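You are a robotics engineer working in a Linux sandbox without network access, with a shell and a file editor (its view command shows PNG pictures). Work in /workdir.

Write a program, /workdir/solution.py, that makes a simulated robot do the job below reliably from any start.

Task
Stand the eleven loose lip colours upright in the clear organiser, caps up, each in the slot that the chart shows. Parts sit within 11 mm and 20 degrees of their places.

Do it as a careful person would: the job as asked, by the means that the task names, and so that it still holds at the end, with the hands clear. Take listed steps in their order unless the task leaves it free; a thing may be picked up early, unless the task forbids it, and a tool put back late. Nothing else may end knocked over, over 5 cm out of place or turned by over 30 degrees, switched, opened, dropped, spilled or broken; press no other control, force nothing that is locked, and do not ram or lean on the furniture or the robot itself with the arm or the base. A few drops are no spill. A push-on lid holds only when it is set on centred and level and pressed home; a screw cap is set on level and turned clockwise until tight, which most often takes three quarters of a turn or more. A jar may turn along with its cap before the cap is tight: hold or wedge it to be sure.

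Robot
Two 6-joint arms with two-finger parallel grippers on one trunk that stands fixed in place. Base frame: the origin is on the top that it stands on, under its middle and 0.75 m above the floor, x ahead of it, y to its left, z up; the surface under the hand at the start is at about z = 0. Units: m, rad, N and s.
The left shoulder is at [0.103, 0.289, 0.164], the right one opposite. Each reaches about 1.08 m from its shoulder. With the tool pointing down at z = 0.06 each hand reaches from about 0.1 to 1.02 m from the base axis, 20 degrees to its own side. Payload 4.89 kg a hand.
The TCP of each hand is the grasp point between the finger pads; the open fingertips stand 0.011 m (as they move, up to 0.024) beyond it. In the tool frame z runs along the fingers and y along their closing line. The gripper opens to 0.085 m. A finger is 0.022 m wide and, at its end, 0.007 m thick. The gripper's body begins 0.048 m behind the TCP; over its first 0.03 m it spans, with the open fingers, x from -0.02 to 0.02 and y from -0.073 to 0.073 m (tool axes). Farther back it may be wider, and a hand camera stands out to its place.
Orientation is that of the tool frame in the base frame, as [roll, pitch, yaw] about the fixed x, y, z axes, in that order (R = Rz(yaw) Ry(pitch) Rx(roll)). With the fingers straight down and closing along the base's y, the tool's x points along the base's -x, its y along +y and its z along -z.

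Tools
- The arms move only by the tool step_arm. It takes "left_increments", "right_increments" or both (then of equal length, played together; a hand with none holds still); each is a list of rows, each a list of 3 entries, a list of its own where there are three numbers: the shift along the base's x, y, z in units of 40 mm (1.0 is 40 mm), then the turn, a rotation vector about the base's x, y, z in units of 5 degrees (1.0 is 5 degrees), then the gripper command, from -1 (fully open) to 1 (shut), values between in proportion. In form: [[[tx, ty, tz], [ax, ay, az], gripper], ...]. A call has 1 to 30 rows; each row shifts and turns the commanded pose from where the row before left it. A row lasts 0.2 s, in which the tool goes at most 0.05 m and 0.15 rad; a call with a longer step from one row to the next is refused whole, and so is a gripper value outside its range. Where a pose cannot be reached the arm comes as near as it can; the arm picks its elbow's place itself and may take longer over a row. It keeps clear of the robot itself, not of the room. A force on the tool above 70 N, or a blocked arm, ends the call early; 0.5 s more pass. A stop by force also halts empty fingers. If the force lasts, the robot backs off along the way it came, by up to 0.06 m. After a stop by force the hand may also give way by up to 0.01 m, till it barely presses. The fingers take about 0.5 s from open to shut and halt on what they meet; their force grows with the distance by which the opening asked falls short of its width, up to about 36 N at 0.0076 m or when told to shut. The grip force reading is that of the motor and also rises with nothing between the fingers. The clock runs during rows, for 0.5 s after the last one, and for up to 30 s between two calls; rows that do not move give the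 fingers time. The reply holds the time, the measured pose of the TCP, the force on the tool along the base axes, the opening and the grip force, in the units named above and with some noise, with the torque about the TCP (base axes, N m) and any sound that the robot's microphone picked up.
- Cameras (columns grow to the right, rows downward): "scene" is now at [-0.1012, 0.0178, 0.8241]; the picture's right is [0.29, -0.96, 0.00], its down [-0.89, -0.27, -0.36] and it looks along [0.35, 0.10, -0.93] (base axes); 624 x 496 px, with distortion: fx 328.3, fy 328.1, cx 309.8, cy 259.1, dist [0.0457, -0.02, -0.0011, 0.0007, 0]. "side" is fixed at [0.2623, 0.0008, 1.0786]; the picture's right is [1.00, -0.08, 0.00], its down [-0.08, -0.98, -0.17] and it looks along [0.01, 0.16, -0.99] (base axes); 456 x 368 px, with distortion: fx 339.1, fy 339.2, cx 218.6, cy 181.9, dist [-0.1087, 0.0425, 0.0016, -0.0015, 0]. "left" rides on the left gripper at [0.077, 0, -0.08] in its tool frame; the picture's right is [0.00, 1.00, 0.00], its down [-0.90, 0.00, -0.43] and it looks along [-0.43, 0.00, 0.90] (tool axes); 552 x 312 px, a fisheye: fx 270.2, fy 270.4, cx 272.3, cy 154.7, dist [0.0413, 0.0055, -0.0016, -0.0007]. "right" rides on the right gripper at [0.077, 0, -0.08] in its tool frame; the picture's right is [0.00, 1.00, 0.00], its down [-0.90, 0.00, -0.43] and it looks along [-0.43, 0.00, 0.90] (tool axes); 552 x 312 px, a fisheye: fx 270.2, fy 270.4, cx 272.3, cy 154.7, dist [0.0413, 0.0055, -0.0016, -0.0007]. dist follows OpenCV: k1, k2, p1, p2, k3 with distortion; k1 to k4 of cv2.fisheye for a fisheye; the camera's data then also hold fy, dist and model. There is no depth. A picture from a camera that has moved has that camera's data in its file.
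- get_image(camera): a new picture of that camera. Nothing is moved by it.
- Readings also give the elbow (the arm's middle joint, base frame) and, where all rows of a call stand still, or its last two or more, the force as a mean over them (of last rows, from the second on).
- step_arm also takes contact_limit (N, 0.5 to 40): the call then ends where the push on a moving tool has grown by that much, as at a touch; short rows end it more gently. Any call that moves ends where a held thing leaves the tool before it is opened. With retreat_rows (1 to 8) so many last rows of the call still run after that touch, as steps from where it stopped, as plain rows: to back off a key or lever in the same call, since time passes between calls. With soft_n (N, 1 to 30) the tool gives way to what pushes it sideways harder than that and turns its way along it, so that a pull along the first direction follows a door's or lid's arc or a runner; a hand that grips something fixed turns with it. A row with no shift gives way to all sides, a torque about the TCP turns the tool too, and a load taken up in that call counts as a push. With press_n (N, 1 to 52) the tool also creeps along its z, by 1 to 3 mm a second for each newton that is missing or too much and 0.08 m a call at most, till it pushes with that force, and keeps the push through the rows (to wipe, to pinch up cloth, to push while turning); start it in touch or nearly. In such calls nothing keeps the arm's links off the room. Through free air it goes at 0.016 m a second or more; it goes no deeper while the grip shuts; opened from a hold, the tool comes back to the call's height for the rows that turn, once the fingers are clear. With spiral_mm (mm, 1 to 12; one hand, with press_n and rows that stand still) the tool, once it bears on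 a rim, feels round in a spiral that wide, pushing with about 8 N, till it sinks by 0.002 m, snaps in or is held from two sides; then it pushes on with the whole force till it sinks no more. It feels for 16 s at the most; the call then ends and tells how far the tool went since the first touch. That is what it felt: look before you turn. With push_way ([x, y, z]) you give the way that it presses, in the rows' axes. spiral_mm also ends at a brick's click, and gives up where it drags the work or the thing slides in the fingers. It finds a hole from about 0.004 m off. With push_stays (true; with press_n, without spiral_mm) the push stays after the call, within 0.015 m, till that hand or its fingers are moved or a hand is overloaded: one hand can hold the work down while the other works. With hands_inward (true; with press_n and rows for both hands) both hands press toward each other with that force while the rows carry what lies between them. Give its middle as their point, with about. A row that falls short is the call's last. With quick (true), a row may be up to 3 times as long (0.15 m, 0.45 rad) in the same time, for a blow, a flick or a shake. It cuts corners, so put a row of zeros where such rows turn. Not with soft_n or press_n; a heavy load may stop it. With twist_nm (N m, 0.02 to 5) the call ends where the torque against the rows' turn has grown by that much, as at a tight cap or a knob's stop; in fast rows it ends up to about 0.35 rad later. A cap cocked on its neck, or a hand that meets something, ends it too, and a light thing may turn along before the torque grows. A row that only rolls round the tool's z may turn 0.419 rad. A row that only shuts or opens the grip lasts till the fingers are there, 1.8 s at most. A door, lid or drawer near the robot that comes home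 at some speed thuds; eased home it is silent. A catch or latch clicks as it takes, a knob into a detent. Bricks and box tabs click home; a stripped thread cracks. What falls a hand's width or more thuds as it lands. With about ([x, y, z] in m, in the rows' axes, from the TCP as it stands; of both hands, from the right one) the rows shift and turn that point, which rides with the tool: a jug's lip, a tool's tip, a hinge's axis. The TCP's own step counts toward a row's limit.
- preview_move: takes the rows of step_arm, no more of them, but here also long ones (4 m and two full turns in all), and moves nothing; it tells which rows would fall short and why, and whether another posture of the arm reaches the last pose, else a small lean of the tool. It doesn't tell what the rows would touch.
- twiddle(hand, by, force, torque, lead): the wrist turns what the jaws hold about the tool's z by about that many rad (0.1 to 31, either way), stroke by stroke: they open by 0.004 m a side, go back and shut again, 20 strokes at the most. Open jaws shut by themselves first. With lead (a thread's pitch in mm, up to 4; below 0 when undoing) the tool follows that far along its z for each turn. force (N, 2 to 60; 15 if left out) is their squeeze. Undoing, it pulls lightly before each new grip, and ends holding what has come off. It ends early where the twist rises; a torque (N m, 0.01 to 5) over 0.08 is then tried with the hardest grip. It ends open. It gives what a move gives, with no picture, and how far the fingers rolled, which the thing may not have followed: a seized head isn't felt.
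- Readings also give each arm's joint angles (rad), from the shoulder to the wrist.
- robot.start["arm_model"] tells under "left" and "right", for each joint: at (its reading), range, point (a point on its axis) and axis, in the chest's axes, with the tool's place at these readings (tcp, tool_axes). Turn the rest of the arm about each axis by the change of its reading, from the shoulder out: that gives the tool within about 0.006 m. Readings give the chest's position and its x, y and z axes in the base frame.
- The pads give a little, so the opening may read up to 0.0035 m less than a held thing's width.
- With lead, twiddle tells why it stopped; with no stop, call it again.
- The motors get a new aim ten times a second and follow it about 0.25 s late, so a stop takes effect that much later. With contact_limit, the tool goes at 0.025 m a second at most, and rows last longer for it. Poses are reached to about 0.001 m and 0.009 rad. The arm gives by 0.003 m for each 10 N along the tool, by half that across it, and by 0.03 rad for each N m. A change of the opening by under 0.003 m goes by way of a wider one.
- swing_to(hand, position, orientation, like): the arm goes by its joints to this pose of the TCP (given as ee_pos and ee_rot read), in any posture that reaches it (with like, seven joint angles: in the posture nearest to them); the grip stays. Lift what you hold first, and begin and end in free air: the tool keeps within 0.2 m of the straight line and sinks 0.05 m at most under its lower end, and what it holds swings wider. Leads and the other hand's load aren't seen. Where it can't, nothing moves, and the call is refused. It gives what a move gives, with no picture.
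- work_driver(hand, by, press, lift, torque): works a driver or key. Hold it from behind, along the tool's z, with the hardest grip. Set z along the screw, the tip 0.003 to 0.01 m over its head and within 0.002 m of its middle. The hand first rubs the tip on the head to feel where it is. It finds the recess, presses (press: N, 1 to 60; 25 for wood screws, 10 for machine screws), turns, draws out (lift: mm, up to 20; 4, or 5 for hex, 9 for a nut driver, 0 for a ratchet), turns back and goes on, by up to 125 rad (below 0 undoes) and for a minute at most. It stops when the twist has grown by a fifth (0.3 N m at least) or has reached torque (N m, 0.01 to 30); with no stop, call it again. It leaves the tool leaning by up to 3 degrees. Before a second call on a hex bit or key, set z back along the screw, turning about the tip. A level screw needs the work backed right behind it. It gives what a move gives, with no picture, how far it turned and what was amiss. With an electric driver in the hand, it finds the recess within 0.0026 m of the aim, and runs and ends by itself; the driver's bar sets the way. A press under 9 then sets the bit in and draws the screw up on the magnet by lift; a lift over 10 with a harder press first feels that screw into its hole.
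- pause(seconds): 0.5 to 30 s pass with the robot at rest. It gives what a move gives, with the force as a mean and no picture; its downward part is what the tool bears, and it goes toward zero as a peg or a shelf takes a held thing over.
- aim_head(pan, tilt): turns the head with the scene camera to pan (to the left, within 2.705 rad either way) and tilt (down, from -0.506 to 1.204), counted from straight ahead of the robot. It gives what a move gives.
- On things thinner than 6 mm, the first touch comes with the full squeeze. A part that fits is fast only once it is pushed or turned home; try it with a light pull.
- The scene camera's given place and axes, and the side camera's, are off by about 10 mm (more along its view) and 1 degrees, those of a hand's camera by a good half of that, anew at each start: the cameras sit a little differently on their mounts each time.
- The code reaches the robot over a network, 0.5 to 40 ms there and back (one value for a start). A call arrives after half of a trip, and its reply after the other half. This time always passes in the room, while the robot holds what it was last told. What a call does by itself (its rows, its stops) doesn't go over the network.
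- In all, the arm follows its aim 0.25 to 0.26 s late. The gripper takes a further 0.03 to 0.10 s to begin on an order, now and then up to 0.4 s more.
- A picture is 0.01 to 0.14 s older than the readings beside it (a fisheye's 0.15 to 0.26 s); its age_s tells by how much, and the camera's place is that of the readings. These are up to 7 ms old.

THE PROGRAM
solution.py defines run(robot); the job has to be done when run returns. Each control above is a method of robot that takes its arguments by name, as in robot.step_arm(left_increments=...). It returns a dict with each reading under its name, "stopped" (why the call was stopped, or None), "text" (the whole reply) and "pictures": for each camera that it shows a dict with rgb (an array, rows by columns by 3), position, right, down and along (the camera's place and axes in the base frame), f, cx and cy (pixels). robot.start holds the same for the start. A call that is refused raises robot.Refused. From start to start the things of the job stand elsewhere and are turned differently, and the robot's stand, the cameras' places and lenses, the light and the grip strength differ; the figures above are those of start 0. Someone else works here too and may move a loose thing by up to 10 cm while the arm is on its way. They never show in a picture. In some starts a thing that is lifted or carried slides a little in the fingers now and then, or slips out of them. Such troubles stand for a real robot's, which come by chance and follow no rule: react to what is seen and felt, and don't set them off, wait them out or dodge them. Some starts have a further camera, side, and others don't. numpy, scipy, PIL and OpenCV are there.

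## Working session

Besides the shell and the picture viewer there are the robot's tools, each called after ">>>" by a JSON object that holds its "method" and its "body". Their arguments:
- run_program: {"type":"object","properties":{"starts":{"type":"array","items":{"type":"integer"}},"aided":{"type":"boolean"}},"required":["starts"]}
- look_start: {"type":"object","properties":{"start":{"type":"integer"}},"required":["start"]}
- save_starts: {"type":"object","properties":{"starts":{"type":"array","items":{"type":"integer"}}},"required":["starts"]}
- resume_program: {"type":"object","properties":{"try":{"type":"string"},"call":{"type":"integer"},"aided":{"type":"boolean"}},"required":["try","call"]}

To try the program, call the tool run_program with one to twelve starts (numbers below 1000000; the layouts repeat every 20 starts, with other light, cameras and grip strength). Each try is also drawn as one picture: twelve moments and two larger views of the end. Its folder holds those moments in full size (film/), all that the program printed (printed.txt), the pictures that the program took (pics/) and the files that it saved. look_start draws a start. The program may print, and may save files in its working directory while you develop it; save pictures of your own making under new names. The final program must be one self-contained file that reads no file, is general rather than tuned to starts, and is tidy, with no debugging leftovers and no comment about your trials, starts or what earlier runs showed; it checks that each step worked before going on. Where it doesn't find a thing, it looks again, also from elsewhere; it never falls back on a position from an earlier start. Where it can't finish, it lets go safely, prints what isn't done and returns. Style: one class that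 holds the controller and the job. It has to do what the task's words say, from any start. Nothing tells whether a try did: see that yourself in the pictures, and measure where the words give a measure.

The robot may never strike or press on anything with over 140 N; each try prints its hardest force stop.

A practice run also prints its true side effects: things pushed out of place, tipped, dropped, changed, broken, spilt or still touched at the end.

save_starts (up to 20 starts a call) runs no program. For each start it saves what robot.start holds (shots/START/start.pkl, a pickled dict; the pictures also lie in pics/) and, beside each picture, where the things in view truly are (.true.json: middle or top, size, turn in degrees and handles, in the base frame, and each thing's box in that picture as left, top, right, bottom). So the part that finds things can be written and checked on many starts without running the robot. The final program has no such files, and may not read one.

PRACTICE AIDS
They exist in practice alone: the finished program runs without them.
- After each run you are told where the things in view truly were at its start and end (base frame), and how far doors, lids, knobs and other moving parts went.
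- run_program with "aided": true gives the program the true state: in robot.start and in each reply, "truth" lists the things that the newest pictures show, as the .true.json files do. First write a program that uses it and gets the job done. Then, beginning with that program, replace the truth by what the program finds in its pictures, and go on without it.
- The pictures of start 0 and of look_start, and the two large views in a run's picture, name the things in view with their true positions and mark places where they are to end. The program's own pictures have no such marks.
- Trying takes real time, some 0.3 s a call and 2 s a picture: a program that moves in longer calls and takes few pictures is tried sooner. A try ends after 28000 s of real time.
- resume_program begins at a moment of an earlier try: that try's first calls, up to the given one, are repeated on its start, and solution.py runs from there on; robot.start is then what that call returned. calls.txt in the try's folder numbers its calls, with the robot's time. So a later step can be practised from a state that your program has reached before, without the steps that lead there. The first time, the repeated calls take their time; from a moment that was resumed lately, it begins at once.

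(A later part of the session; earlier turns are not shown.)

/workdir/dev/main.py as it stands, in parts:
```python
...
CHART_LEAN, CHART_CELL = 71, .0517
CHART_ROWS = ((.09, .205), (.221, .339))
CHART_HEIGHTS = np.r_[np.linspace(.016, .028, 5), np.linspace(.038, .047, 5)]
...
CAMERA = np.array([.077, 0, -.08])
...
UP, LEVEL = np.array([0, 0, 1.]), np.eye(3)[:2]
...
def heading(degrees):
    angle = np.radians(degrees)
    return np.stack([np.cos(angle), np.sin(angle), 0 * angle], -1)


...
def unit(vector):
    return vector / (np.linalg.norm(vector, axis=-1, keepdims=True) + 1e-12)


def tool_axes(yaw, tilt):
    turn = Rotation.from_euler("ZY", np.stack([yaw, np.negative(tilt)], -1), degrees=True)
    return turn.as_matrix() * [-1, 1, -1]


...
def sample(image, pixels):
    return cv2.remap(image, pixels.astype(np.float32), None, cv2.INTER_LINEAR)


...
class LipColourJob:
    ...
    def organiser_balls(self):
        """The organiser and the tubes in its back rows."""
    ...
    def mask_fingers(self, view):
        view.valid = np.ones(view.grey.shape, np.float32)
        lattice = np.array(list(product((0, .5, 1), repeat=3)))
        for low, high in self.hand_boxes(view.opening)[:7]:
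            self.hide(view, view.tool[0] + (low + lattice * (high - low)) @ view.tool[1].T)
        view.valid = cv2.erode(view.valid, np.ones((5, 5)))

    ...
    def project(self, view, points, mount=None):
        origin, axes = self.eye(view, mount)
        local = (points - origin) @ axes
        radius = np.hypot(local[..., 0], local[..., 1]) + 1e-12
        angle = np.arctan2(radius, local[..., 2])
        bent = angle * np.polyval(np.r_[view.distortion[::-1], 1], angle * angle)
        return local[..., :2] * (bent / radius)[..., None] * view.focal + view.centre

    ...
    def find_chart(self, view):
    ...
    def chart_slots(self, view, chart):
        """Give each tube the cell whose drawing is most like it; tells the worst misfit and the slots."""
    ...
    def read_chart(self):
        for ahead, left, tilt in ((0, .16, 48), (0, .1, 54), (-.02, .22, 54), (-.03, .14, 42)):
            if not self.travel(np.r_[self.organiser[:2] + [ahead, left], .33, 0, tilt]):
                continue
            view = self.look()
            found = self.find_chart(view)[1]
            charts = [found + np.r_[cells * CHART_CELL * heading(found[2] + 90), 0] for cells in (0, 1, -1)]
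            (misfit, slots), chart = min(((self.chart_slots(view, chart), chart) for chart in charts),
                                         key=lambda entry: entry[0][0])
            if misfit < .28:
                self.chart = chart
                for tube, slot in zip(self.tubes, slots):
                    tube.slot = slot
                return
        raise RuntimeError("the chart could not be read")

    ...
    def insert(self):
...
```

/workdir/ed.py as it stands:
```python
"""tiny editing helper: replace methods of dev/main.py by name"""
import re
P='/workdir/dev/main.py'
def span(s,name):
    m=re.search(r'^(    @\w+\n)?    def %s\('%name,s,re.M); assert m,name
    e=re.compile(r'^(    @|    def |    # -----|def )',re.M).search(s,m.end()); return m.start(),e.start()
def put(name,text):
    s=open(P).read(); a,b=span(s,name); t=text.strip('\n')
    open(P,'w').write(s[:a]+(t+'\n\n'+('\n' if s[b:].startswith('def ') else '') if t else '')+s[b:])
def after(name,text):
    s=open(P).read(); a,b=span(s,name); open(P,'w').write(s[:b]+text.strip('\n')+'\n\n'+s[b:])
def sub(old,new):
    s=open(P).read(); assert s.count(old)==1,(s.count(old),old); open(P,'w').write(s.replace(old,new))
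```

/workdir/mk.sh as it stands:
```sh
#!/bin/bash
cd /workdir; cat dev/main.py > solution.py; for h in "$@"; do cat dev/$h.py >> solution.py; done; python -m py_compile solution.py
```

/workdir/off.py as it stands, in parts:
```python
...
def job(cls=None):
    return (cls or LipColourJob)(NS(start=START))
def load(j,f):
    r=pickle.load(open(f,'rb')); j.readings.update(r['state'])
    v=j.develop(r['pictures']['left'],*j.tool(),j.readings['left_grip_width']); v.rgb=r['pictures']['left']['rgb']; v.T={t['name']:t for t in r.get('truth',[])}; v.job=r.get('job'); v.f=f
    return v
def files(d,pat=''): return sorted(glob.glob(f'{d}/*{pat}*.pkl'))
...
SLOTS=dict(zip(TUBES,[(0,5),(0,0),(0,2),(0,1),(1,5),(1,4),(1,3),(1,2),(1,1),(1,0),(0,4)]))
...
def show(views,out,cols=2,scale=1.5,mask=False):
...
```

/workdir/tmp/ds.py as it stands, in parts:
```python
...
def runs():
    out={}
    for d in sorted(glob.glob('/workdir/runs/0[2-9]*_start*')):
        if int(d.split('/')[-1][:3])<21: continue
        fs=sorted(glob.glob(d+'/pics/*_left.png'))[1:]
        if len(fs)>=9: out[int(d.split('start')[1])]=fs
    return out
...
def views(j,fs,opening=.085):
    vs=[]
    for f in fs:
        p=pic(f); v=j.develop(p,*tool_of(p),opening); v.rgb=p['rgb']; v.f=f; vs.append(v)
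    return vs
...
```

```bash
cd /workdir && cat > tmp/j1.py <<'EOF'
from ds import *
C=pickle.load(open('tmp/cal3.pk','rb')); R=runs()
np.set_printoptions(linewidth=200,precision=2,suppress=True)
from scipy.ndimage import distance_transform_edt
res={}
for n in list(R)[::3]+[5,25,34,42]:
    j=job(); j.organiser,j.mount=C[n][:2]; fs=R[n]
    v=views(j,fs[:8])[7]; sc,found=j.find_chart(v)
    charts=[found+np.r_[c*CHART_CELL*heading(found[2]+90),0] for c in (0,1,-1)]
    ch=min(charts,key=lambda c:j.chart_slots(v,c)[0])
    x,y,yaw,rise=ch; rising = heading(yaw) * np.cos(np.radians(CHART_LEAN)) + UP * np.sin(np.radians(CHART_LEAN))
    across, heights = np.meshgrid([-.018, -.015, -.002, 0, .002, .015, .018], CHART_HEIGHTS)
    pts=np.array([[x, y, rise] + (CHART_ROWS[row][0] + heights)[..., None] * rising+ ((2.5 - column) * CHART_CELL + across)[..., None] * heading(yaw + 90) for row,column in product(range(2),range(6))]).reshape(-1,3)
    out=[]
    for tilt in (48,51,54,57):
        w=copy(v); pl=np.r_[j.organiser[:2]+[0,.16],.33]; A=tool_axes(0,tilt)
        w.tool=(pl,A); w.origin=pl+A@CAMERA; w.axes=A@R0; j.mask_fingers(w)
        px=j.project(w,pts); D=distance_transform_edt(w.valid)
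        # occlusion by back-row tubes
        b=j.organiser_balls(); d=unit(pts-w.origin); rel=b[:,:3]-w.origin
        gap=(np.sqrt(np.maximum((rel**2).sum(1)[None]-(d@rel.T)**2,0))-b[:,3]).min()
        out.append((tilt,round(float(sample(D,px[None]).min()),1),round(px[:,1].min()),round(gap*1e3)))
    print(n,round(j.chart_slots(v,ch)[0],2),np.round(ch[:2]-j.organiser[:2],3),out)
EOF
python tmp/j1.py
```

```text
0 0.06 [0.14 0.18] [(48, 13.1, 53, 10), (51, 22.7, 41, 9), (54, 32.2, 30, 8), (57, 41.8, 19, 7)]
3 0.07 [0.14 0.16] [(48, 13.6, 53, 8), (51, 22.8, 42, 7), (54, 32.0, 31, 6), (57, 41.2, 20, 5)]
6 0.15 [0.14 0.19] [(48, 1.7, 47, 6), (51, 11.1, 36, 5), (54, 20.5, 25, 4), (57, 29.9, 14, 3)]
9 0.09 [0.14 0.14] [(48, 15.4, 42, 9), (51, 25.0, 31, 7), (54, 34.6, 19, 6), (57, 44.3, 8, 5)]
13 0.1 [0.13 0.18] [(48, 6.8, 38, 3), (51, 16.3, 26, 2), (54, 25.8, 15, 2), (57, 35.2, 3, 1)]
17 0.13 [0.14 0.17] [(48, 2.7, 51, 13), (51, 12.2, 40, 12), (54, 21.7, 29, 11), (57, 31.3, 18, 10)]
21 0.12 [0.15 0.19] [(48, 8.1, 60, 14), (51, 17.6, 49, 12), (54, 27.1, 38, 11), (57, 36.6, 26, 10)]
32 0.1 [0.14 0.15] [(48, 15.4, 53, 4), (51, 24.7, 42, 3), (54, 34.1, 30, 2), (57, 43.5, 19, 1)]
35 0.21 [0.14 0.14] [(48, 9.4, 50, 9), (51, 18.7, 39, 8), (54, 28.0, 28, 7), (57, 37.3, 17, 6)]
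102 0.13 [0.15 0.19] [(48, 9.6, 56, 13), (51, 19.1, 45, 12), (54, 28.6, 33, 11), (57, 38.2, 22, 10)]
105 0.09 [0.15 0.13] [(48, 1.9, 55, 14), (51, 11.3, 44, 12), (54, 20.5, 34, 11), (57, 29.7, 23, 10)]
108 0.07 [0.14 0.11] [(48, 17.3, 46, 6), (51, 26.7, 35, 5), (54, 36.2, 24, 4), (57, 45.6, 12, 3)]
111 0.07 [0.14 0.14] [(48, 18.3, 48, 9), (51, 28.1, 37, 8), (54, 37.7, 25, 7), (57, 47.3, 14, 5)]
38 0.1 [0.14 0.1 ] [(48, 12.6, 55, 7), (51, 22.1, 44, 6), (54, 31.7, 33, 5), (57, 41.4, 21, 4)]
42 0.68 [0.15 0.19] [(48, 1.2, 50, 13), (51, 11.0, 38, 12), (54, 20.7, 27, 11), (57, 30.4, 15, 10)]
112 0.14 [0.14 0.14] [(48, 8.5, 47, 7), (51, 17.8, 36, 5), (54, 27.2, 25, 4), (57, 36.5, 14, 4)]
115 0.09 [0.14 0.14] [(48, 7.6, 54, 7), (51, 16.6, 43, 6), (54, 25.6, 33, 5), (57, 34.6, 22, 4)]
118 0.04 [0.14 0.09] [(48, 14.8, 54, 5), (51, 24.2, 43, 4), (54, 33.6, 32, 3), (57, 42.9, 21, 2)]
121 0.17 [0.15 0.18] [(48, 6.0, 56, 13), (51, 15.6, 45, 12), (54, 25.2, 33, 11), (57, 34.9, 22, 10)]
5 1.74 [0.14 0.23] [(48, 0.0, 55, 30), (51, 6.4, 45, 30), (54, 15.6, 34, 30), (57, 24.8, 23, 29)]
25 1.31 [0.15 0.12] [(48, 0.3, 50, 14), (51, 10.1, 39, 13), (54, 19.8, 27, 11), (57, 29.5, 16, 10)]
34 0.68 [0.13 0.12] [(48, 2.1, 43, 1), (51, 11.4, 32, 0), (54, 20.7, 21, -1), (57, 29.8, 9, -1)]
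42 0.68 [0.15 0.19] [(48, 1.2, 50, 13), (51, 11.0, 38, 12), (54, 20.7, 27, 11), (57, 30.4, 15, 10)]
```

```bash
cd /workdir && python - <<'EOF'
from ed import *
sub("((0, .16, 48), (0, .1, 54), (-.02, .22, 54), (-.03, .14, 42))","((0, .16, 52), (0, .1, 54), (-.02, .22, 54), (-.03, .14, 46))")
EOF
./mk.sh hbase hrun hshort
```

```text
(no output)
```

>>> {"method": "run_program", "body": {"starts": [114,123,103,34,42,35], "aided": true}}

```text
start 114: the program ran to its end; ended at 140 s after 79 calls; force stops 0; side effects: none; picture: runs/031_start114/film.png
truly, at the start (base frame, m): slim nude lip gloss middle [0.19, -0.171, 0.007], turned -93.0 degrees; coral lip gloss middle [0.22, -0.251, 0.007], turned -89.0 degrees; spare mauve lip gloss middle [0.182, 0.037, 0.008], turned -84.0 degrees; rose lip gloss middle [0.181, 0.11, 0.007], turned -88.0 degrees; grey lip gloss middle [0.219, -0.008, 0.008], turned -82.0 degrees; lilac lip gloss middle [0.173, -0.322, 0.008], turned -107.0 degrees; black lipstick middle [0.258, -0.053, 0.014], turned 77.0 degrees; blush pink lip gloss middle [0.178, -0.209, 0.009], turned -95.0 degrees; yellow lip gloss middle [0.171, 0.182, 0.011], turned -84.0 degrees; spare cherry lip gloss middle [0.218, -0.116, 0.008], turned -88.0 degrees; red and white lipstick middle [0.27, 0.097, 0.015], turned -16.0 degrees; brick-red lip gloss wand middle [0.378, -0.23, 0.095], turned -90.0 degrees; pink rosette lip gloss wand middle [0.377, -0.174, 0.102], turned -90.0 degrees; dove-topped lip gloss wand middle [0.378, -0.204, 0.093], turned -90.0 degrees; dark teal lip gloss wand middle [0.377, -0.147, 0.103], turned -90.0 degrees; plum lip gloss wand middle [0.377, -0.122, 0.103], turned -90.0 degrees
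truly, at the end (base frame, m): slim nude lip gloss middle [0.19, -0.171, 0.007], turned -93.0 degrees; coral lip gloss middle [0.22, -0.251, 0.007], turned -89.0 degrees; spare mauve lip gloss middle [0.182, 0.037, 0.008], turned -84.0 degrees; rose lip gloss middle [0.181, 0.11, 0.007], turned -88.0 degrees; grey lip gloss middle [0.219, -0.008, 0.008], turned -82.0 degrees; lilac lip gloss middle [0.173, -0.322, 0.008], turned -107.0 degrees; black lipstick middle [0.258, -0.053, 0.014], turned 77.0 degrees; blush pink lip gloss middle [0.178, -0.209, 0.009], turned -95.0 degrees; yellow lip gloss middle [0.171, 0.182, 0.011], turned -84.0 degrees; spare cherry lip gloss middle [0.218, -0.116, 0.008], turned -88.0 degrees; red and white lipstick middle [0.3, -0.23, 0.018], turned -36.0 degrees; red and white lipstick cap middle [0.3, -0.23, 0.055], turned -36.0 degrees; pink pearl lip gloss wand middle [0.352, -0.205, 0.077], turned -90.0 degrees; black-capped terracotta lip gloss wand middle [0.352, -0.181, 0.078], turned -90.0 degrees; black-capped rosewood lip gloss wand middle [0.351, -0.155, 0.078], turned -90.0 degrees; pink pearl lip gloss middle [0.352, -0.205, 0.05], turned -90.0 degrees
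truly, parts that move: white and lime pen button slides from 0 (shut) to 5 (open) mm: -0 at the start, -0 to -0 on the way, -0 at the end; grey-blue click pen button slides from 0 (shut) to 5 (open) mm: -0 at the start, -0 to -0 on the way, -0 at the end
34, in put_away
    super().put_away(tube)
    ~~~~~~~~~~~~~~~~^^^^^^
  File "solution.py", line 1476, in put_away
    return self.insert()
           ~~~~~~~~~~~^^
  File "solution.py", line 1653, in insert
    super().insert(); raise GiveUp()
                      ^^^^^^^^^^^^^^
<run_path>.GiveUp


troubles 1 clock 139.7 real 302

start 123: the program ran to its end; ended at 125 s after 70 calls; force stops 0; side effects: none; picture: runs/031_start123/film.png
truly, at the start (base frame, m): slim nude lip gloss middle [0.195, -0.116, 0.007], turned -90.0 degrees; coral lip gloss middle [0.214, -0.21, 0.007], turned -92.0 degrees; spare mauve lip gloss middle [0.195, 0.076, 0.008], turned -90.0 degrees; rose lip gloss middle [0.185, 0.172, 0.007], turned -91.0 degrees; grey lip gloss middle [0.228, 0.038, 0.008], turned -93.0 degrees; lilac lip gloss middle [0.186, -0.245, 0.008], turned -88.0 degrees; black lipstick middle [0.127, -0.024, 0.014], turned -34.0 degrees; blush pink lip gloss middle [0.173, -0.162, 0.009], turned -94.0 degrees; yellow lip gloss middle [0.188, 0.238, 0.011], turned -94.0 degrees; spare cherry lip gloss middle [0.228, -0.076, 0.008], turned -108.0 degrees; red and white lipstick middle [0.27, 0.16, 0.015], turned 95.0 degrees; grey-blue click pen button middle [0.548, 0.327, 0.168], slid to -0.0 (shut 0.0, open 0.005); white and lime pen button middle [0.564, 0.313, 0.166], slid to -0.0 (shut 0.0, open 0.005); mint pen cap middle [0.516, 0.321, 0.13], turned -59.0 degrees; green-capped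 pen cap middle [0.502, 0.292, 0.123], turned -59.0 degrees; grey-capped pen cap middle [0.506, 0.276, 0.119], turned -59.0 degrees
truly, at the end (base frame, m): slim nude lip gloss middle [0.195, -0.116, 0.007], turned -90.0 degrees; coral lip gloss middle [0.214, -0.21, 0.007], turned -92.0 degrees; spare mauve lip gloss middle [0.195, 0.076, 0.008], turned -90.0 degrees; rose lip gloss middle [0.185, 0.172, 0.007], turned -91.0 degrees; grey lip gloss middle [0.228, 0.038, 0.008], turned -93.0 degrees; lilac lip gloss middle [0.186, -0.245, 0.008], turned -88.0 degrees; blush pink lip gloss middle [0.173, -0.162, 0.009], turned -94.0 degrees; yellow lip gloss middle [0.188, 0.238, 0.011], turned -94.0 degrees; spare cherry lip gloss middle [0.228, -0.076, 0.008], turned -108.0 degrees; red and white lipstick middle [0.301, -0.181, 0.018], turned 60.0 degrees; red and white lipstick cap middle [0.301, -0.181, 0.055], turned 60.0 degrees; pink pearl lip gloss wand middle [0.352, -0.155, 0.077], turned -90.0 degrees; black-capped terracotta lip gloss wand middle [0.352, -0.131, 0.078], turned -90.0 degrees; black-capped rosewood lip gloss wand middle [0.351, -0.105, 0.078], turned -90.0 degrees; pink pearl lip gloss middle [0.352, -0.155, 0.05], turned -90.0 degrees; black-capped terracotta lip gloss middle [0.352, -0.131, 0.052], turned -90.0 degrees
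truly, parts that move: grey-blue click pen button slides from 0 (shut) to 5 (open) mm: -0 at the start, -0 to -0 on the way, -0 at the end; white and lime pen button slides from 0 (shut) to 5 (open) mm: -0 at the start, -0 to -0 on the way, -0 at the end
34, in put_away
    super().put_away(tube)
    ~~~~~~~~~~~~~~~~^^^^^^
  File "solution.py", line 1476, in put_away
    return self.insert()
           ~~~~~~~~~~~^^
  File "solution.py", line 1653, in insert
    super().insert(); raise GiveUp()
                      ^^^^^^^^^^^^^^
<run_path>.GiveUp


troubles 1 clock 125.3 real 278

start 103: the program ran to its end; ended at 123 s after 68 calls; force stops 0; side effects: none; picture: runs/031_start103/film.png
truly, at the start (base frame, m): slim nude lip gloss middle [0.195, -0.116, 0.007], turned -90.0 degrees; coral lip gloss middle [0.214, -0.21, 0.007], turned -92.0 degrees; spare mauve lip gloss middle [0.195, 0.076, 0.008], turned -90.0 degrees; rose lip gloss middle [0.185, 0.172, 0.007], turned -91.0 degrees; grey lip gloss middle [0.228, 0.038, 0.008], turned -93.0 degrees; lilac lip gloss middle [0.186, -0.245, 0.008], turned -88.0 degrees; black lipstick middle [0.127, -0.024, 0.014], turned -34.0 degrees; blush pink lip gloss middle [0.173, -0.162, 0.009], turned -94.0 degrees; yellow lip gloss middle [0.188, 0.238, 0.011], turned -94.0 degrees; spare cherry lip gloss middle [0.228, -0.076, 0.008], turned -108.0 degrees; red and white lipstick middle [0.27, 0.16, 0.015], turned 95.0 degrees; grey-blue click pen button middle [0.548, 0.327, 0.168], slid to -0.0 (shut 0.0, open 0.005); white and lime pen button middle [0.564, 0.313, 0.166], slid to -0.0 (shut 0.0, open 0.005); mint pen cap middle [0.516, 0.321, 0.13], turned -59.0 degrees; green-capped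 pen cap middle [0.502, 0.292, 0.123], turned -59.0 degrees; gold pen cap middle [0.568, 0.296, 0.148], turned -59.0 degrees
truly, at the end (base frame, m): slim nude lip gloss middle [0.195, -0.116, 0.007], turned -90.0 degrees; coral lip gloss middle [0.214, -0.21, 0.007], turned -92.0 degrees; spare mauve lip gloss middle [0.195, 0.076, 0.008], turned -90.0 degrees; rose lip gloss middle [0.185, 0.172, 0.007], turned -91.0 degrees; grey lip gloss middle [0.228, 0.038, 0.008], turned -93.0 degrees; lilac lip gloss middle [0.186, -0.245, 0.008], turned -88.0 degrees; blush pink lip gloss middle [0.173, -0.162, 0.009], turned -94.0 degrees; yellow lip gloss middle [0.188, 0.238, 0.011], turned -94.0 degrees; spare cherry lip gloss middle [0.228, -0.076, 0.008], turned -108.0 degrees; red and white lipstick middle [0.301, -0.18, 0.018], turned 60.0 degrees; red and white lipstick cap middle [0.301, -0.18, 0.055], turned 60.0 degrees; pink pearl lip gloss wand middle [0.352, -0.155, 0.077], turned -90.0 degrees; black-capped terracotta lip gloss wand middle [0.352, -0.131, 0.078], turned -90.0 degrees; black-capped rosewood lip gloss wand middle [0.351, -0.105, 0.078], turned -90.0 degrees; pink pearl lip gloss middle [0.352, -0.155, 0.05], turned -90.0 degrees; black-capped terracotta lip gloss middle [0.352, -0.131, 0.052], turned -90.0 degrees
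truly, parts that move: grey-blue click pen button slides from 0 (shut) to 5 (open) mm: -0 at the start, -0 to -0 on the way, -0 at the end; white and lime pen button slides from 0 (shut) to 5 (open) mm: -0 at the start, -0 to -0 on the way, -0 at the end
34, in put_away
    super().put_away(tube)
    ~~~~~~~~~~~~~~~~^^^^^^
  File "solution.py", line 1476, in put_away
    return self.insert()
           ~~~~~~~~~~~^^
  File "solution.py", line 1653, in insert
    super().insert(); raise GiveUp()
                      ^^^^^^^^^^^^^^
<run_path>.GiveUp


troubles 1 clock 122.8 real 237

start 34: the program ran to its end; ended at 124 s after 71 calls; force stops 0; side effects: none; picture: runs/031_start34/film.png
truly, at the start (base frame, m): slim nude lip gloss middle [0.19, -0.171, 0.007], turned -93.0 degrees; coral lip gloss middle [0.22, -0.251, 0.007], turned -89.0 degrees; spare mauve lip gloss middle [0.182, 0.037, 0.008], turned -84.0 degrees; rose lip gloss middle [0.181, 0.11, 0.007], turned -88.0 degrees; grey lip gloss middle [0.219, -0.008, 0.008], turned -82.0 degrees; lilac lip gloss middle [0.173, -0.322, 0.008], turned -107.0 degrees; black lipstick middle [0.258, -0.053, 0.014], turned 77.0 degrees; blush pink lip gloss middle [0.178, -0.209, 0.009], turned -95.0 degrees; yellow lip gloss middle [0.171, 0.182, 0.011], turned -84.0 degrees; spare cherry lip gloss middle [0.218, -0.116, 0.008], turned -88.0 degrees; red and white lipstick middle [0.27, 0.097, 0.015], turned -16.0 degrees; lilac highlighter pen cap middle [0.52, 0.215, 0.123], turned -58.0 degrees; grey-capped pen cap middle [0.507, 0.226, 0.119], turned -59.0 degrees; green-capped pen cap middle [0.502, 0.242, 0.123], turned -59.0 degrees; black gel pen cap middle [0.565, 0.23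, 0.138], turned -59.0 degrees; gold pen cap middle [0.568, 0.246, 0.148], turned -59.0 degrees
truly, at the end (base frame, m): slim nude lip gloss middle [0.19, -0.171, 0.007], turned -93.0 degrees; coral lip gloss middle [0.22, -0.251, 0.007], turned -89.0 degrees; spare mauve lip gloss middle [0.182, 0.037, 0.008], turned -84.0 degrees; rose lip gloss middle [0.181, 0.11, 0.007], turned -88.0 degrees; grey lip gloss middle [0.219, -0.008, 0.008], turned -82.0 degrees; lilac lip gloss middle [0.173, -0.322, 0.008], turned -107.0 degrees; black lipstick middle [0.258, -0.053, 0.014], turned 77.0 degrees; blush pink lip gloss middle [0.178, -0.209, 0.009], turned -95.0 degrees; yellow lip gloss middle [0.171, 0.182, 0.011], turned -84.0 degrees; spare cherry lip gloss middle [0.218, -0.116, 0.008], turned -88.0 degrees; red and white lipstick middle [0.299, -0.23, 0.018], turned -36.0 degrees; red and white lipstick cap middle [0.299, -0.23, 0.055], turned -36.0 degrees; pink pearl lip gloss wand middle [0.352, -0.205, 0.077], turned -90.0 degrees; black-capped terracotta lip gloss wand middle [0.352, -0.181, 0.078], turned -90.0 degrees; black-capped rosewood lip gloss wand middle [0.351, -0.155, 0.078], turned -90.0 degrees; pink pearl lip gloss middle [0.352, -0.205, 0.05], turned -90.0 degrees
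34, in put_away
    super().put_away(tube)
    ~~~~~~~~~~~~~~~~^^^^^^
  File "solution.py", line 1476, in put_away
    return self.insert()
           ~~~~~~~~~~~^^
  File "solution.py", line 1653, in insert
    super().insert(); raise GiveUp()
                      ^^^^^^^^^^^^^^
<run_path>.GiveUp


troubles 1 clock 124.2 real 265

start 42: the program ran to its end; ended at 124 s after 68 calls; force stops 0; side effects: none; picture: runs/031_start42/film.png
truly, at the start (base frame, m): slim nude lip gloss middle [0.262, -0.115, 0.007], turned -87.0 degrees; coral lip gloss middle [0.255, -0.215, 0.007], turned -90.0 degrees; spare mauve lip gloss middle [0.24, 0.082, 0.008], turned -96.0 degrees; rose lip gloss middle [0.228, 0.172, 0.007], turned -92.0 degrees; grey lip gloss middle [0.284, 0.026, 0.008], turned -102.0 degrees; lilac lip gloss middle [0.251, -0.26, 0.008], turned -97.0 degrees; black lipstick middle [0.241, -0.024, 0.014], turned 109.0 degrees; blush pink lip gloss middle [0.272, -0.157, 0.009], turned -97.0 degrees; yellow lip gloss middle [0.222, 0.224, 0.011], turned -92.0 degrees; spare cherry lip gloss middle [0.261, -0.079, 0.008], turned -96.0 degrees; red and white lipstick middle [0.318, 0.208, 0.015], turned 109.0 degrees; grey-blue click pen button middle [0.598, 0.327, 0.168], slid to -0.0 (shut 0.0, open 0.005); green-capped pen cap middle [0.552, 0.292, 0.123], turned -59.0 degrees; white and lime pen button middle [0.614, 0.313, 0.166], slid to -0.0 (shut 0.0, open 0.005); lilac highlighter pen cap middle [0.57, 0.265, 0.123], turned -58.0 degrees; grey-capped pen cap middle [0.556, 0.276, 0.119], turned -59.0 degrees
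truly, at the end (base frame, m): slim nude lip gloss middle [0.262, -0.115, 0.007], turned -87.0 degrees; coral lip gloss middle [0.255, -0.215, 0.007], turned -90.0 degrees; spare mauve lip gloss middle [0.24, 0.082, 0.008], turned -96.0 degrees; rose lip gloss middle [0.228, 0.172, 0.007], turned -92.0 degrees; grey lip gloss middle [0.284, 0.026, 0.008], turned -102.0 degrees; lilac lip gloss middle [0.251, -0.26, 0.008], turned -97.0 degrees; black lipstick middle [0.241, -0.024, 0.014], turned 109.0 degrees; blush pink lip gloss middle [0.272, -0.157, 0.009], turned -97.0 degrees; yellow lip gloss middle [0.222, 0.224, 0.011], turned -92.0 degrees; spare cherry lip gloss middle [0.261, -0.079, 0.008], turned -96.0 degrees; red and white lipstick middle [0.35, -0.181, 0.018], turned 59.0 degrees; red and white lipstick cap middle [0.35, -0.181, 0.055], turned 59.0 degrees; pink pearl lip gloss wand middle [0.402, -0.155, 0.077], turned -90.0 degrees; black-capped terracotta lip gloss wand middle [0.402, -0.131, 0.078], turned -90.0 degrees; black-capped rosewood lip gloss wand middle [0.401, -0.105, 0.078], turned -90.0 degrees; pink pearl lip gloss middle [0.402, -0.155, 0.05], turned -90.0 degrees
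truly, parts that move: grey-blue click pen button slides from 0 (shut) to 5 (open) mm: -0 at the start, -0 to -0 on the way, -0 at the end; white and lime pen button slides from 0 (shut) to 5 (open) mm: -0 at the start, -0 to -0 on the way, -0 at the end
34, in put_away
    super().put_away(tube)
    ~~~~~~~~~~~~~~~~^^^^^^
  File "solution.py", line 1476, in put_away
    return self.insert()
           ~~~~~~~~~~~^^
  File "solution.py", line 1653, in insert
    super().insert(); raise GiveUp()
                      ^^^^^^^^^^^^^^
<run_path>.GiveUp


troubles 1 clock 124.4 real 238

start 35: the program ran to its end; ended at 136 s after 80 calls; force stops 0; side effects: none; picture: runs/031_start35/film.png
truly, at the start (base frame, m): slim nude lip gloss middle [0.243, -0.124, 0.007], turned -98.0 degrees; coral lip gloss middle [0.269, -0.211, 0.007], turned -97.0 degrees; spare mauve lip gloss middle [0.244, 0.081, 0.008], turned -89.0 degrees; rose lip gloss middle [0.229, 0.173, 0.007], turned -91.0 degrees; grey lip gloss middle [0.235, 0.037, 0.008], turned -83.0 degrees; lilac lip gloss middle [0.228, -0.258, 0.008], turned -81.0 degrees; black lipstick middle [0.31, -0.001, 0.014], turned 56.0 degrees; blush pink lip gloss middle [0.249, -0.166, 0.009], turned -82.0 degrees; yellow lip gloss middle [0.232, 0.225, 0.011], turned -92.0 degrees; spare cherry lip gloss middle [0.231, -0.073, 0.008], turned -84.0 degrees; red and white lipstick middle [0.318, 0.095, 0.015], turned 154.0 degrees; pink rosette lip gloss wand middle [0.427, -0.124, 0.102], turned -90.0 degrees; dark teal lip gloss wand middle [0.427, -0.097, 0.103], turned -90.0 degrees; brick-red lip gloss wand middle [0.428, -0.18, 0.095], turned -90.0 degrees; plum lip gloss wand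 middle [0.427, -0.072, 0.103], turned -90.0 degrees; dove-topped lip gloss wand middle [0.428, -0.154, 0.093], turned -90.0 degrees
truly, at the end (base frame, m): slim nude lip gloss middle [0.243, -0.124, 0.007], turned -98.0 degrees; coral lip gloss middle [0.269, -0.211, 0.007], turned -97.0 degrees; spare mauve lip gloss middle [0.244, 0.081, 0.008], turned -89.0 degrees; rose lip gloss middle [0.229, 0.173, 0.007], turned -91.0 degrees; grey lip gloss middle [0.235, 0.037, 0.008], turned -83.0 degrees; lilac lip gloss middle [0.228, -0.258, 0.008], turned -81.0 degrees; black lipstick middle [0.31, -0.001, 0.014], turned 56.0 degrees; blush pink lip gloss middle [0.249, -0.166, 0.009], turned -82.0 degrees; yellow lip gloss middle [0.232, 0.225, 0.011], turned -92.0 degrees; spare cherry lip gloss middle [0.231, -0.073, 0.008], turned -84.0 degrees; red and white lipstick middle [0.349, -0.181, 0.018], turned 133.0 degrees; red and white lipstick cap middle [0.349, -0.181, 0.055], turned 133.0 degrees; pink pearl lip gloss wand middle [0.402, -0.156, 0.077], turned -90.0 degrees; black-capped terracotta lip gloss wand middle [0.402, -0.132, 0.078], turned -90.0 degrees; black-capped rosewood lip gloss wand middle [0.401, -0.106, 0.078], turned -90.0 degrees; pink pearl lip gloss middle [0.402, -0.156, 0.05], turned -90.0 degrees
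truly, parts that move: grey-blue click pen button slides from 0 (shut) to 5 (open) mm: -0 at the start, -0 to -0 on the way, -0 at the end; white and lime pen button slides from 0 (shut) to 5 (open) mm: -0 at the start, -0 to -0 on the way, -0 at the end
34, in put_away
    super().put_away(tube)
    ~~~~~~~~~~~~~~~~^^^^^^
  File "solution.py", line 1476, in put_away
    return self.insert()
           ~~~~~~~~~~~^^
  File "solution.py", line 1653, in insert
    super().insert(); raise GiveUp()
                      ^^^^^^^^^^^^^^
<run_path>.GiveUp


troubles 1 clock 135.7 real 298
```

```bash
cd /workdir && for s in 114 123 34 35; do echo == $s; grep -v '^ *\(File\|super\|~\|\^\|return\|try\|Trace\)' runs/031_start$s/log.txt | cut -c1-170 | sed -n 8,42p; done
```

```text
== 114
  28   43.3  113 organiser 0.94 [ 0.2863 -0.1657  0.9782  0.    ] [ -4.7  -1.5 -11.7] [-0.68  0.56 -0.18]
  32   50.0  122 look 8 <genexpr> [0.287, -0.005, 0.33, 0.32, 52.196]
  32   50.0  128 chart 0.57 [ 4.111e-01 -3.780e-02 -4.000e+00  3.800e-03] None
  36   57.9  136 look 9 <genexpr> [0.315, 0.054, 0.205, -0.091, -5.099]
  40   61.1  142 look 10 <genexpr> [0.234, -0.106, 0.172, -0.206, -15.011]
  44   95.4  238 look 11 <genexpr> [0.221, 0.061, 0.119, 40.198, 44.805]
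  48   98.7  243 look 12 <genexpr> [0.211, 0.099, 0.118, 0.206, 45.378]
  48   98.7  248     red and white lipstick (0, 5) [0.7 0.3 0. ]
  48   98.7  248     black lipstick (0, 0) [-1.2 -0.7  0. ]
  48   98.7  248     yellow gloss (0, 2) [0.1 1.9 0. ]
  48   98.7  248     pale pink gloss (0, 1) [1.7 1.9 0. ]
  48   98.7  248     lilac gloss (1, 5) [ 1.9 -0.1  1. ]
  48   98.7  248     grey gloss (1, 4) [-1.4  1.   0.5]
  48   98.7  248     rose gloss (1, 3) [-0.7 -0.9 -0.5]
  48   98.7  248     mauve gloss (1, 2) [ 0.5  0.7 -0.5]
  48   98.7  248     coral gloss (1, 1) [ 0.5 -1.   0. ]
  48   98.7  248     nude gloss (1, 0) [ 1.3  1.4 -0.5]
  48   98.7  248     cherry gloss (0, 4) [ 0.8 -1.2 -0.5]
  52  107.1  256 look 13 <genexpr> [0.225, 0.06, 0.119, 40.026, 44.805]
  56  110.3  261 look 14 <genexpr> [0.212, 0.096, 0.118, -0.206, 45.034]
  56  110.3  263 inspect red and white lipstick (array([0.27 , 0.097, 0.   ]), array([0., 0., 1.])) true [-16, 263, 15] t0 err [0.2, -0.5, 0.0]
  56  110.3  263 take red and white lipstick 10
  61  117.1  269   took True [0.251, 0.096, 0.074, -0.206, 45.034] w 0.0205
  65  123.5  279 look 15 <genexpr> [0.242, -0.223, 0.11, -19.572, 45.206]
  65  123.5  279   hold true [-26, -63, 51] t0 err [0.2, -1.0, -0.4]
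   stop 74 [0.2829, -0.2248, 0.0771] [-0.2, 0.0, 1.1] stopped in row 4 (left hand): the force on the tool changed by as much as was asked; the commanded pose now li []
   stop 75 [0.2828, -0.2248, 0.0771] [-0.5, -0.8, 0.4] stopped in row 3 (left hand): the force on the tool changed by as much as was asked; the commanded pose now li []
  75  135.5  293   lowered [0.283, -0.225, 0.077, -20.603, 44.805] foot off [ 0.   0.1 -0.4] axis [ 0.002 -0.007  1.   ] F [-0.5, -0.8, 0.4]
  79  139.7  302 look 16 <genexpr> [0.249, -0.213, 0.113, -20.603, 44.805]
  79  139.7  302   placed red and white lipstick true [14, -64, 18] t0 err [0.4, -0.9, 0.0]
  79  139.7  302 TROUBLE 
  79  139.7  302 Traceback (most recent call last):
    with contextlib.redirect_stdout(out): j.run()
    tube.stuck = not self.attempt(self.put_away, tube)
    step(*arguments)
== 123
  28   42.8  112 organiser 0.99 [ 0.2867 -0.1157  0.9022  0.    ] [0.5 2.1 9. ] [-0.64  0.73 -0.3 ]
  32   49.4  121 look 8 <genexpr> [0.288, 0.046, 0.331, 0.836, 51.681]
  32   49.4  126 chart 0.63 [0.4274 0.0403 0.     0.0019] None
  36   57.5  134 look 9 <genexpr> [0.314, 0.102, 0.205, -0.091, -4.927]
  40   60.7  139 look 10 <genexpr> [0.235, -0.056, 0.171, -0.034, -14.897]
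  40   60.7  216     red and white lipstick (0, 5) [-1.2  3.6  0. ]
  40   60.7  216     black lipstick (0, 0) [-0.5  0.3  0. ]
  40   60.7  216     yellow gloss (0, 2) [ 1.3 -0.5  0. ]
  40   60.7  216     pale pink gloss (0, 1) [ 0.7 -1.1  0. ]
  40   60.7  216     lilac gloss (1, 5) [ 2.4 -0.1  1. ]
  40   60.7  216     grey gloss (1, 4) [-1.6  1.2  0.5]
  40   60.7  216     rose gloss (1, 3) [-0.6  0.7 -0.5]
  40   60.7  216     mauve gloss (1, 2) [ 0.3  1.6 -0.5]
  40   60.7  216     coral gloss (1, 1) [ 0.2 -2.3  0. ]
  40   60.7  216     nude gloss (1, 0) [ 1.2 -0.4 -0.5]
  40   60.7  216     cherry gloss (0, 4) [ 1.1  0.6 -0.5]
  44   95.1  237 look 11 <genexpr> [0.221, 0.128, 0.118, 39.912, 44.977]
  48   98.5  243 look 12 <genexpr> [0.211, 0.163, 0.12, 0.378, 44.863]
  48   98.5  245 inspect red and white lipstick (array([0.27, 0.16, 0.  ]), array([0., 0., 1.])) true [-17, 276, 15] t0 err [0.4, -0.2, 0.0]
  48   98.5  245 take red and white lipstick 10
  53  105.5  250   took True [0.252, 0.154, 0.075, 14.587, 44.977] w 0.0205
  57  109.8  258 look 13 <genexpr> [0.246, -0.177, 0.108, -19.858, 45.092]
  57  109.8  258   hold true [-23, -67, 48] t1 err [0.2, -0.6, -0.2]
   stop 65 [0.2828, -0.1748, 0.078] [-0.4, -0.9, 1.4] stopped in row 6 (left hand): the force on the tool changed by as much as was asked; the commanded pose now li []
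   stop 66 [0.2836, -0.1748, 0.078] [0.2, 0.4, 0.9] stopped in row 3 (left hand): the force on the tool changed by as much as was asked; the commanded pose now li []
  66  121.1  273   lowered [0.284, -0.175, 0.078, -20.374, 45.092] foot off [ 0.7 -0.4 -0.1] axis [-0.002 -0.     1.   ] F [0.2, 0.4, 0.9]
  70  125.3  278 look 14 <genexpr> [0.25, -0.162, 0.112, -20.374, 45.092]
  70  125.3  278   placed red and white lipstick true [14, -65, 18] t0 err [-0.3, 0.1, 0.0]
  70  125.3  278 TROUBLE 
  70  125.3  278 Traceback (most recent call last):
    with contextlib.redirect_stdout(out): j.run()
    tube.stuck = not self.attempt(self.put_away, tube)
    step(*arguments)
<run_path>.GiveUp

== 34
  28   41.0  105 organiser 0.99 [ 0.2867 -0.1651  0.7934  0.    ] [-3.9  4.9 -0.6] [-0.32  0.44 -0.08]
  32   47.2  113 look 8 <genexpr> [0.288, -0.005, 0.328, 0.607, 51.795]
  32   47.2  118 chart 0.63 [ 0.4176  0.0109 -2.      0.    ] None
  36   55.4  126 look 9 <genexpr> [0.314, 0.054, 0.206, 0.091, -4.698]
  40   58.6  132 look 10 <genexpr> [0.232, -0.102, 0.174, -0.32, -15.011]
  40   58.6  198     red and white lipstick (0, 5) [-0.4  2.5  0. ]
  40   58.6  198     black lipstick (0, 0) [1.  1.1 0. ]
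  40   58.6  198     yellow gloss (0, 2) [0.9 0.8 0. ]
  40   58.6  198     pale pink gloss (0, 1) [ 2.3 -0.1  0. ]
  40   58.6  198     lilac gloss (1, 5) [2.6 0.2 1. ]
  40   58.6  198     grey gloss (1, 4) [-0.6  1.   0.5]
  40   58.6  198     rose gloss (1, 3) [ 1.   0.6 -0.5]
  40   58.6  198     mauve gloss (1, 2) [ 2.4  0.4 -0.5]
  40   58.6  198     coral gloss (1, 1) [ 1.3 -1.7  0. ]
  40   58.6  198     nude gloss (1, 0) [ 1.6  0.6 -0.5]
  40   58.6  198     cherry gloss (0, 4) [ 0.6  0.7 -0.5]
  44   92.6  219 look 11 <genexpr> [0.226, 0.06, 0.117, 40.198, 44.977]
  48   95.8  224 look 12 <genexpr> [0.209, 0.1, 0.119, -0.32, 44.805]
  48   95.8  226 inspect red and white lipstick (array([0.27 , 0.097, 0.   ]), array([0., 0., 1.])) true [-17, 262, 15] t0 err [0.4, -0.4, 0.0]
  48   95.8  226 take red and white lipstick 10
  53  102.0  231   took True [0.253, 0.097, 0.075, 0.206, 44.805] w 0.0204
  57  108.3  244 look 13 <genexpr> [0.244, -0.225, 0.109, -19.801, 44.805]
  57  108.3  244   hold true [-27, -67, 49] t1 err [0.4, 0.8, 0.1]
   stop 66 [0.2842, -0.2238, 0.0781] [0.1, -0.5, 1.5] stopped in row 4 (left hand): the force on the tool changed by as much as was asked; the commanded pose now li []
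   stop 67 [0.2843, -0.2239, 0.0781] [0.0, 0.1, 0.7] stopped in row 3 (left hand): the force on the tool changed by as much as was asked; the commanded pose now li []
  67  120.1  260   lowered [0.284, -0.224, 0.078, -19.801, 44.805] foot off [-0.2  0.4  0.2] axis [0.001 0.002 1.   ] F [0.0, 0.1, 0.7]
  71  124.2  265 look 14 <genexpr> [0.252, -0.211, 0.113, -19.801, 44.805]
  71  124.2  265   placed red and white lipstick true [12, -65, 18] t0 err [1.5, -0.3, 0.0]
  71  124.2  265 TROUBLE 
  71  124.2  265 Traceback (most recent call last):
    with contextlib.redirect_stdout(out): j.run()
    tube.stuck = not self.attempt(self.put_away, tube)
    step(*arguments)
<run_path>.GiveUp

== 35
  28   42.2  111 organiser 0.85 [ 0.3364 -0.116   0.5673  0.    ] [ 2.5 -2.1 -3.3] [-0.4   0.53  0.07]
  32   48.6  120 look 8 <genexpr> [0.336, 0.042, 0.328, -0.206, 51.967]
  32   48.6  126 chart 0.58 [0.4677 0.074  0.     0.0038] None
  36   55.0  134 look 9 <genexpr> [0.336, -0.015, 0.33, 0.32, 54.087]
  36   55.0  137 chart 0.57 [0.4721 0.024  0.     0.0019] None
  40   62.1  145 look 10 <genexpr> [0.366, 0.103, 0.206, 0.091, -4.985]
  44   65.3  150 look 11 <genexpr> [0.284, -0.054, 0.172, 0.034, -14.897]
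  44   65.3  228     red and white lipstick (0, 5) [0.8 0.1 0. ]
  44   65.3  228     black lipstick (0, 0) [0.8 0.5 0. ]
  44   65.3  228     yellow gloss (0, 2) [0.3 0.5 0. ]
  44   65.3  228     pale pink gloss (0, 1) [ 0.3 -1.5  0. ]
  44   65.3  228     lilac gloss (1, 5) [ 1.1 -1.6  1. ]
  44   65.3  228     grey gloss (1, 4) [-1.2 -1.   0.5]
  44   65.3  228     rose gloss (1, 3) [-0.3 -0.3 -0.5]
  44   65.3  228     mauve gloss (1, 2) [-0.4 -0.8 -0.5]
  44   65.3  228     coral gloss (1, 1) [-0.3 -3.9  0. ]
  44   65.3  228     nude gloss (1, 0) [-1.3 -2.  -0.5]
  44   65.3  228     cherry gloss (0, 4) [-0.2 -0.4 -0.5]
  48   99.7  249 look 12 <genexpr> [0.271, 0.056, 0.121, 39.797, 45.092]
  52  102.9  254 look 13 <genexpr> [0.26, 0.095, 0.117, -0.091, 44.691]
  52  102.9  255 inspect red and white lipstick (array([0.318, 0.095, 0.   ]), array([0., 0., 1.])) true [-18, 211, 15] t0 err [0.3, -0.4, 0.0]
  52  102.9  255 take red and white lipstick 10
  57  108.9  260   took True [0.3, 0.095, 0.075, -0.091, 45.264] w 0.0209
  61  114.9  269 look 14 <genexpr> [0.293, -0.176, 0.108, -19.973, 45.206]
  61  114.9  269   hold true [-26, -67, 49] t1 err [0.4, 1.0, -0.3]
   stop 68 [0.3326, -0.1736, 0.0978] [0.0, -0.2, 0.3] stopped in row 4 (left hand): the force on the tool changed by as much as was asked; the commanded pose now li []
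   stop 69 [0.3326, -0.1735, 0.0973] [-0.3, 0.2, -0.2] stopped in row 2 (left hand): the force on the tool changed by as much as was asked; the commanded pose now li []
   stop 75 [0.3322, -0.1733, 0.0778] [-0.3, 0.4, 1.1] stopped in row 5 (left hand): the force on the tool changed by as much as was asked; the commanded pose now li []
   stop 76 [0.3321, -0.1733, 0.0778] [0.6, -0.8, 1.0] stopped in row 3 (left hand): the force on the tool changed by as much as was asked; the commanded pose now li []
  76  131.7  291   lowered [0.332, -0.173, 0.078, -19.686, 45.321] foot off [-0.4  1.   0.1] axis [0.002 0.007 1.   ] F [0.6, -0.8, 1.0]
  80  135.7  298 look 15 <genexpr> [0.299, -0.161, 0.112, -19.572, 45.321]
  80  135.7  298   placed red and white lipstick true [13, -65, 18] t0 err [1.0, -0.3, 0.0]
  80  135.7  298 TROUBLE 
  80  135.7  298 Traceback (most recent call last):
    with contextlib.redirect_stdout(out): j.run()
```

```bash
cd /workdir && cat > tmp/j2.py <<'EOF'
import sys; sys.path.insert(0,'/workdir')
from off import *
np.set_printoptions(linewidth=200,precision=2,suppress=True)
vs=[]
for n in (114,123,103,34,42,35):
  for f in files(f'/workdir/runs/031_start{n}'):
    r=pickle.load(open(f,'rb'))
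    if r['job']['chart'] is not None or r['state']['left_ee_pos'][2]<.32 or int(f.split('/')[-1][:3])<8: continue
    j=job(); j.organiser,j.mount,j.desk_tint=r['job']['organiser'],r['job']['mount'],r['job']['tint']
    v=load(j,f); sc,found=j.find_chart(v)
    charts=[found+np.r_[c*CHART_CELL*heading(found[2]+90),0] for c in (-2,-1,0,1,2)]
    res=[j.chart_slots(v,c) for c in charts]; k=np.argmin([x[0] for x in res])
    print(n,f[-25:],round(sc,2),np.round(found,3),np.array([x[0] for x in res]),res[k][1][:11]==list(SLOTS.values()))
    if n in(35,114):
        x,y,yaw,rise=charts[k]; rising = heading(yaw) * np.cos(np.radians(CHART_LEAN)) + UP * np.sin(np.radians(CHART_LEAN))
        across, heights = np.meshgrid([-.018, -.015, -.002, 0, .002, .015, .018], CHART_HEIGHTS)
        v.marks=[(j.project(v,[x, y, rise] + (CHART_ROWS[row][0] + heights)[..., None] * rising+ ((2.5 - column) * CHART_CELL + across)[..., None] * heading(yaw + 90)).reshape(-1,2),(0,255,0)) for row,column in product(range(2),range(6))]
        v.label=str(n); v.crop=[100,0,440,260]; vs.append(v)
show(vs,'tmp/j2.png',2,2.2,mask=True)
EOF
python tmp/j2.py
```

```text
114 rt114/008_x_<genexpr>.pkl 0.57 [ 0.41 -0.04 -4.    0.  ] [1.16 0.78 0.83 0.14 0.35] True
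123 rt123/008_x_<genexpr>.pkl 0.63 [0.43 0.04 0.   0.  ] [0.84 0.72 0.14 0.37 0.51] True
103 rt103/008_x_<genexpr>.pkl 0.58 [ 0.43  0.04 -2.    0.  ] [0.85 0.81 0.1  0.35 0.52] True
34 art34/008_x_<genexpr>.pkl 0.63 [ 0.42  0.01 -2.    0.  ] [0.74 0.74 0.13 0.35 0.5 ] True
42 art42/008_x_<genexpr>.pkl 0.59 [0.48 0.07 2.   0.  ] [0.72 0.72 0.14 0.35 0.53] True
35 art35/008_x_<genexpr>.pkl 0.58 [0.47 0.07 0.   0.  ] [0.82 0.45 0.58 0.58 0.58] True
35 art35/009_x_<genexpr>.pkl 0.57 [0.47 0.02 0.   0.  ] [0.86 0.77 0.13 0.38 0.56] True
```

View /workdir/tmp/j2.png

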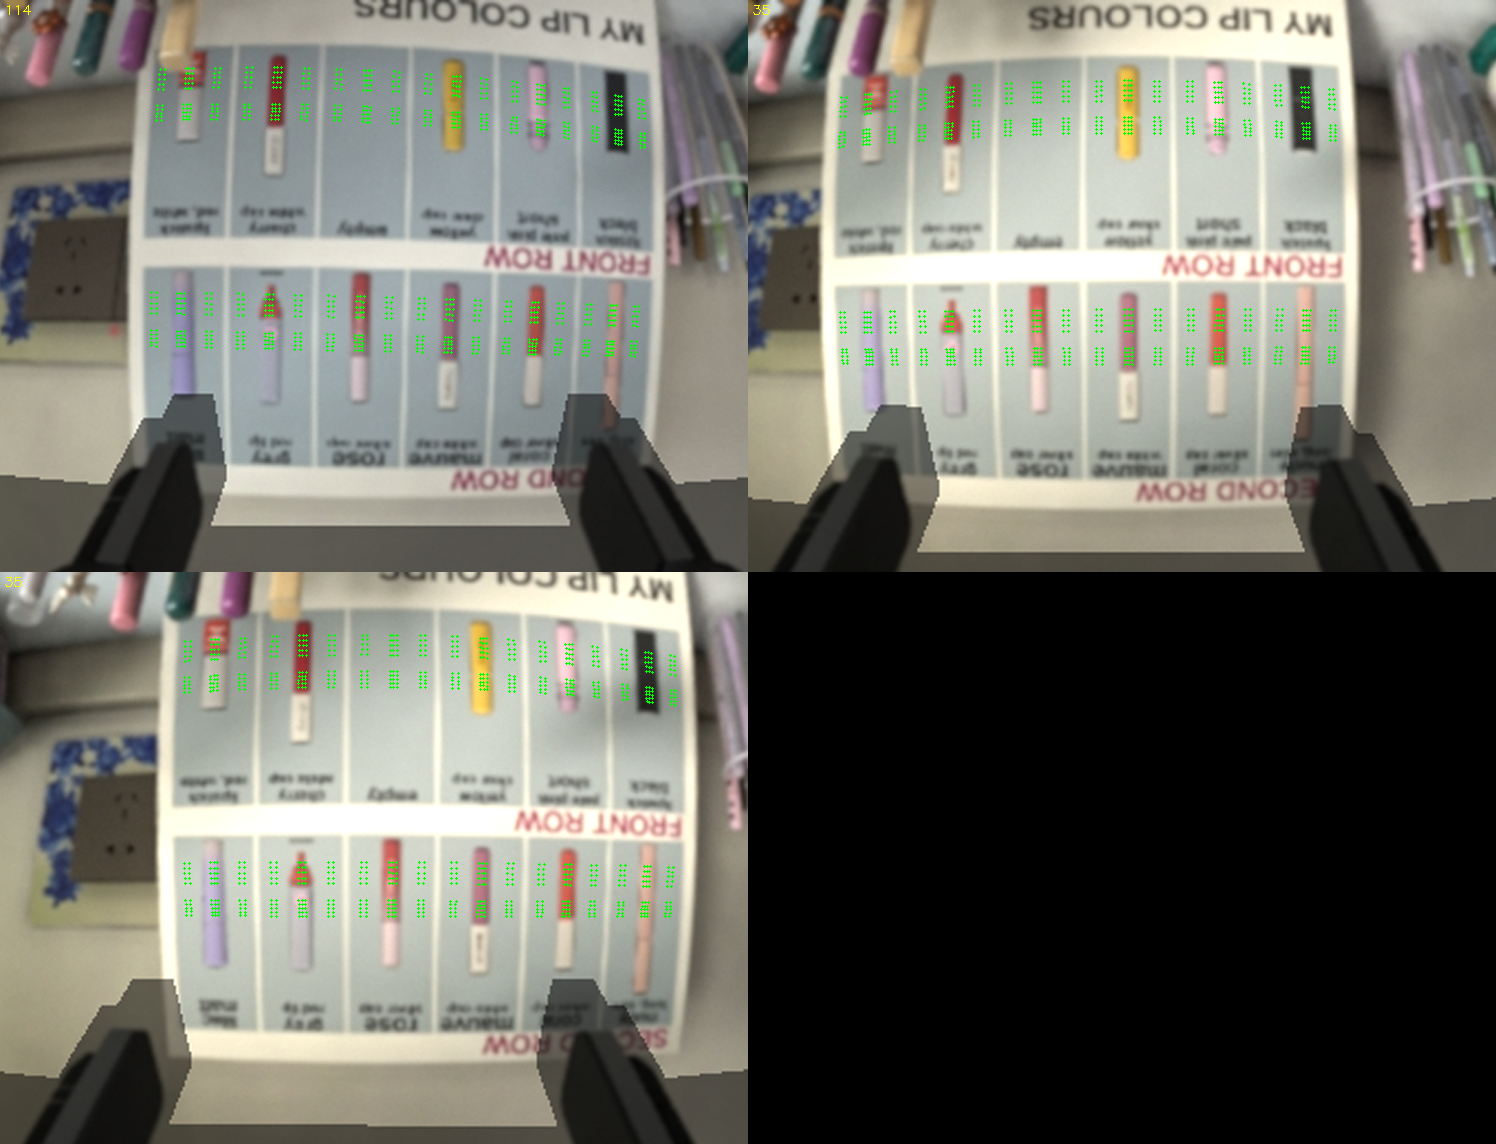

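```bash
cd /workdir && cp dev/main.py dev/v9.py && ./mk.sh && cmp solution.py dev/v9.py && wc -l solution.py
```

```text
1528 solution.py
```

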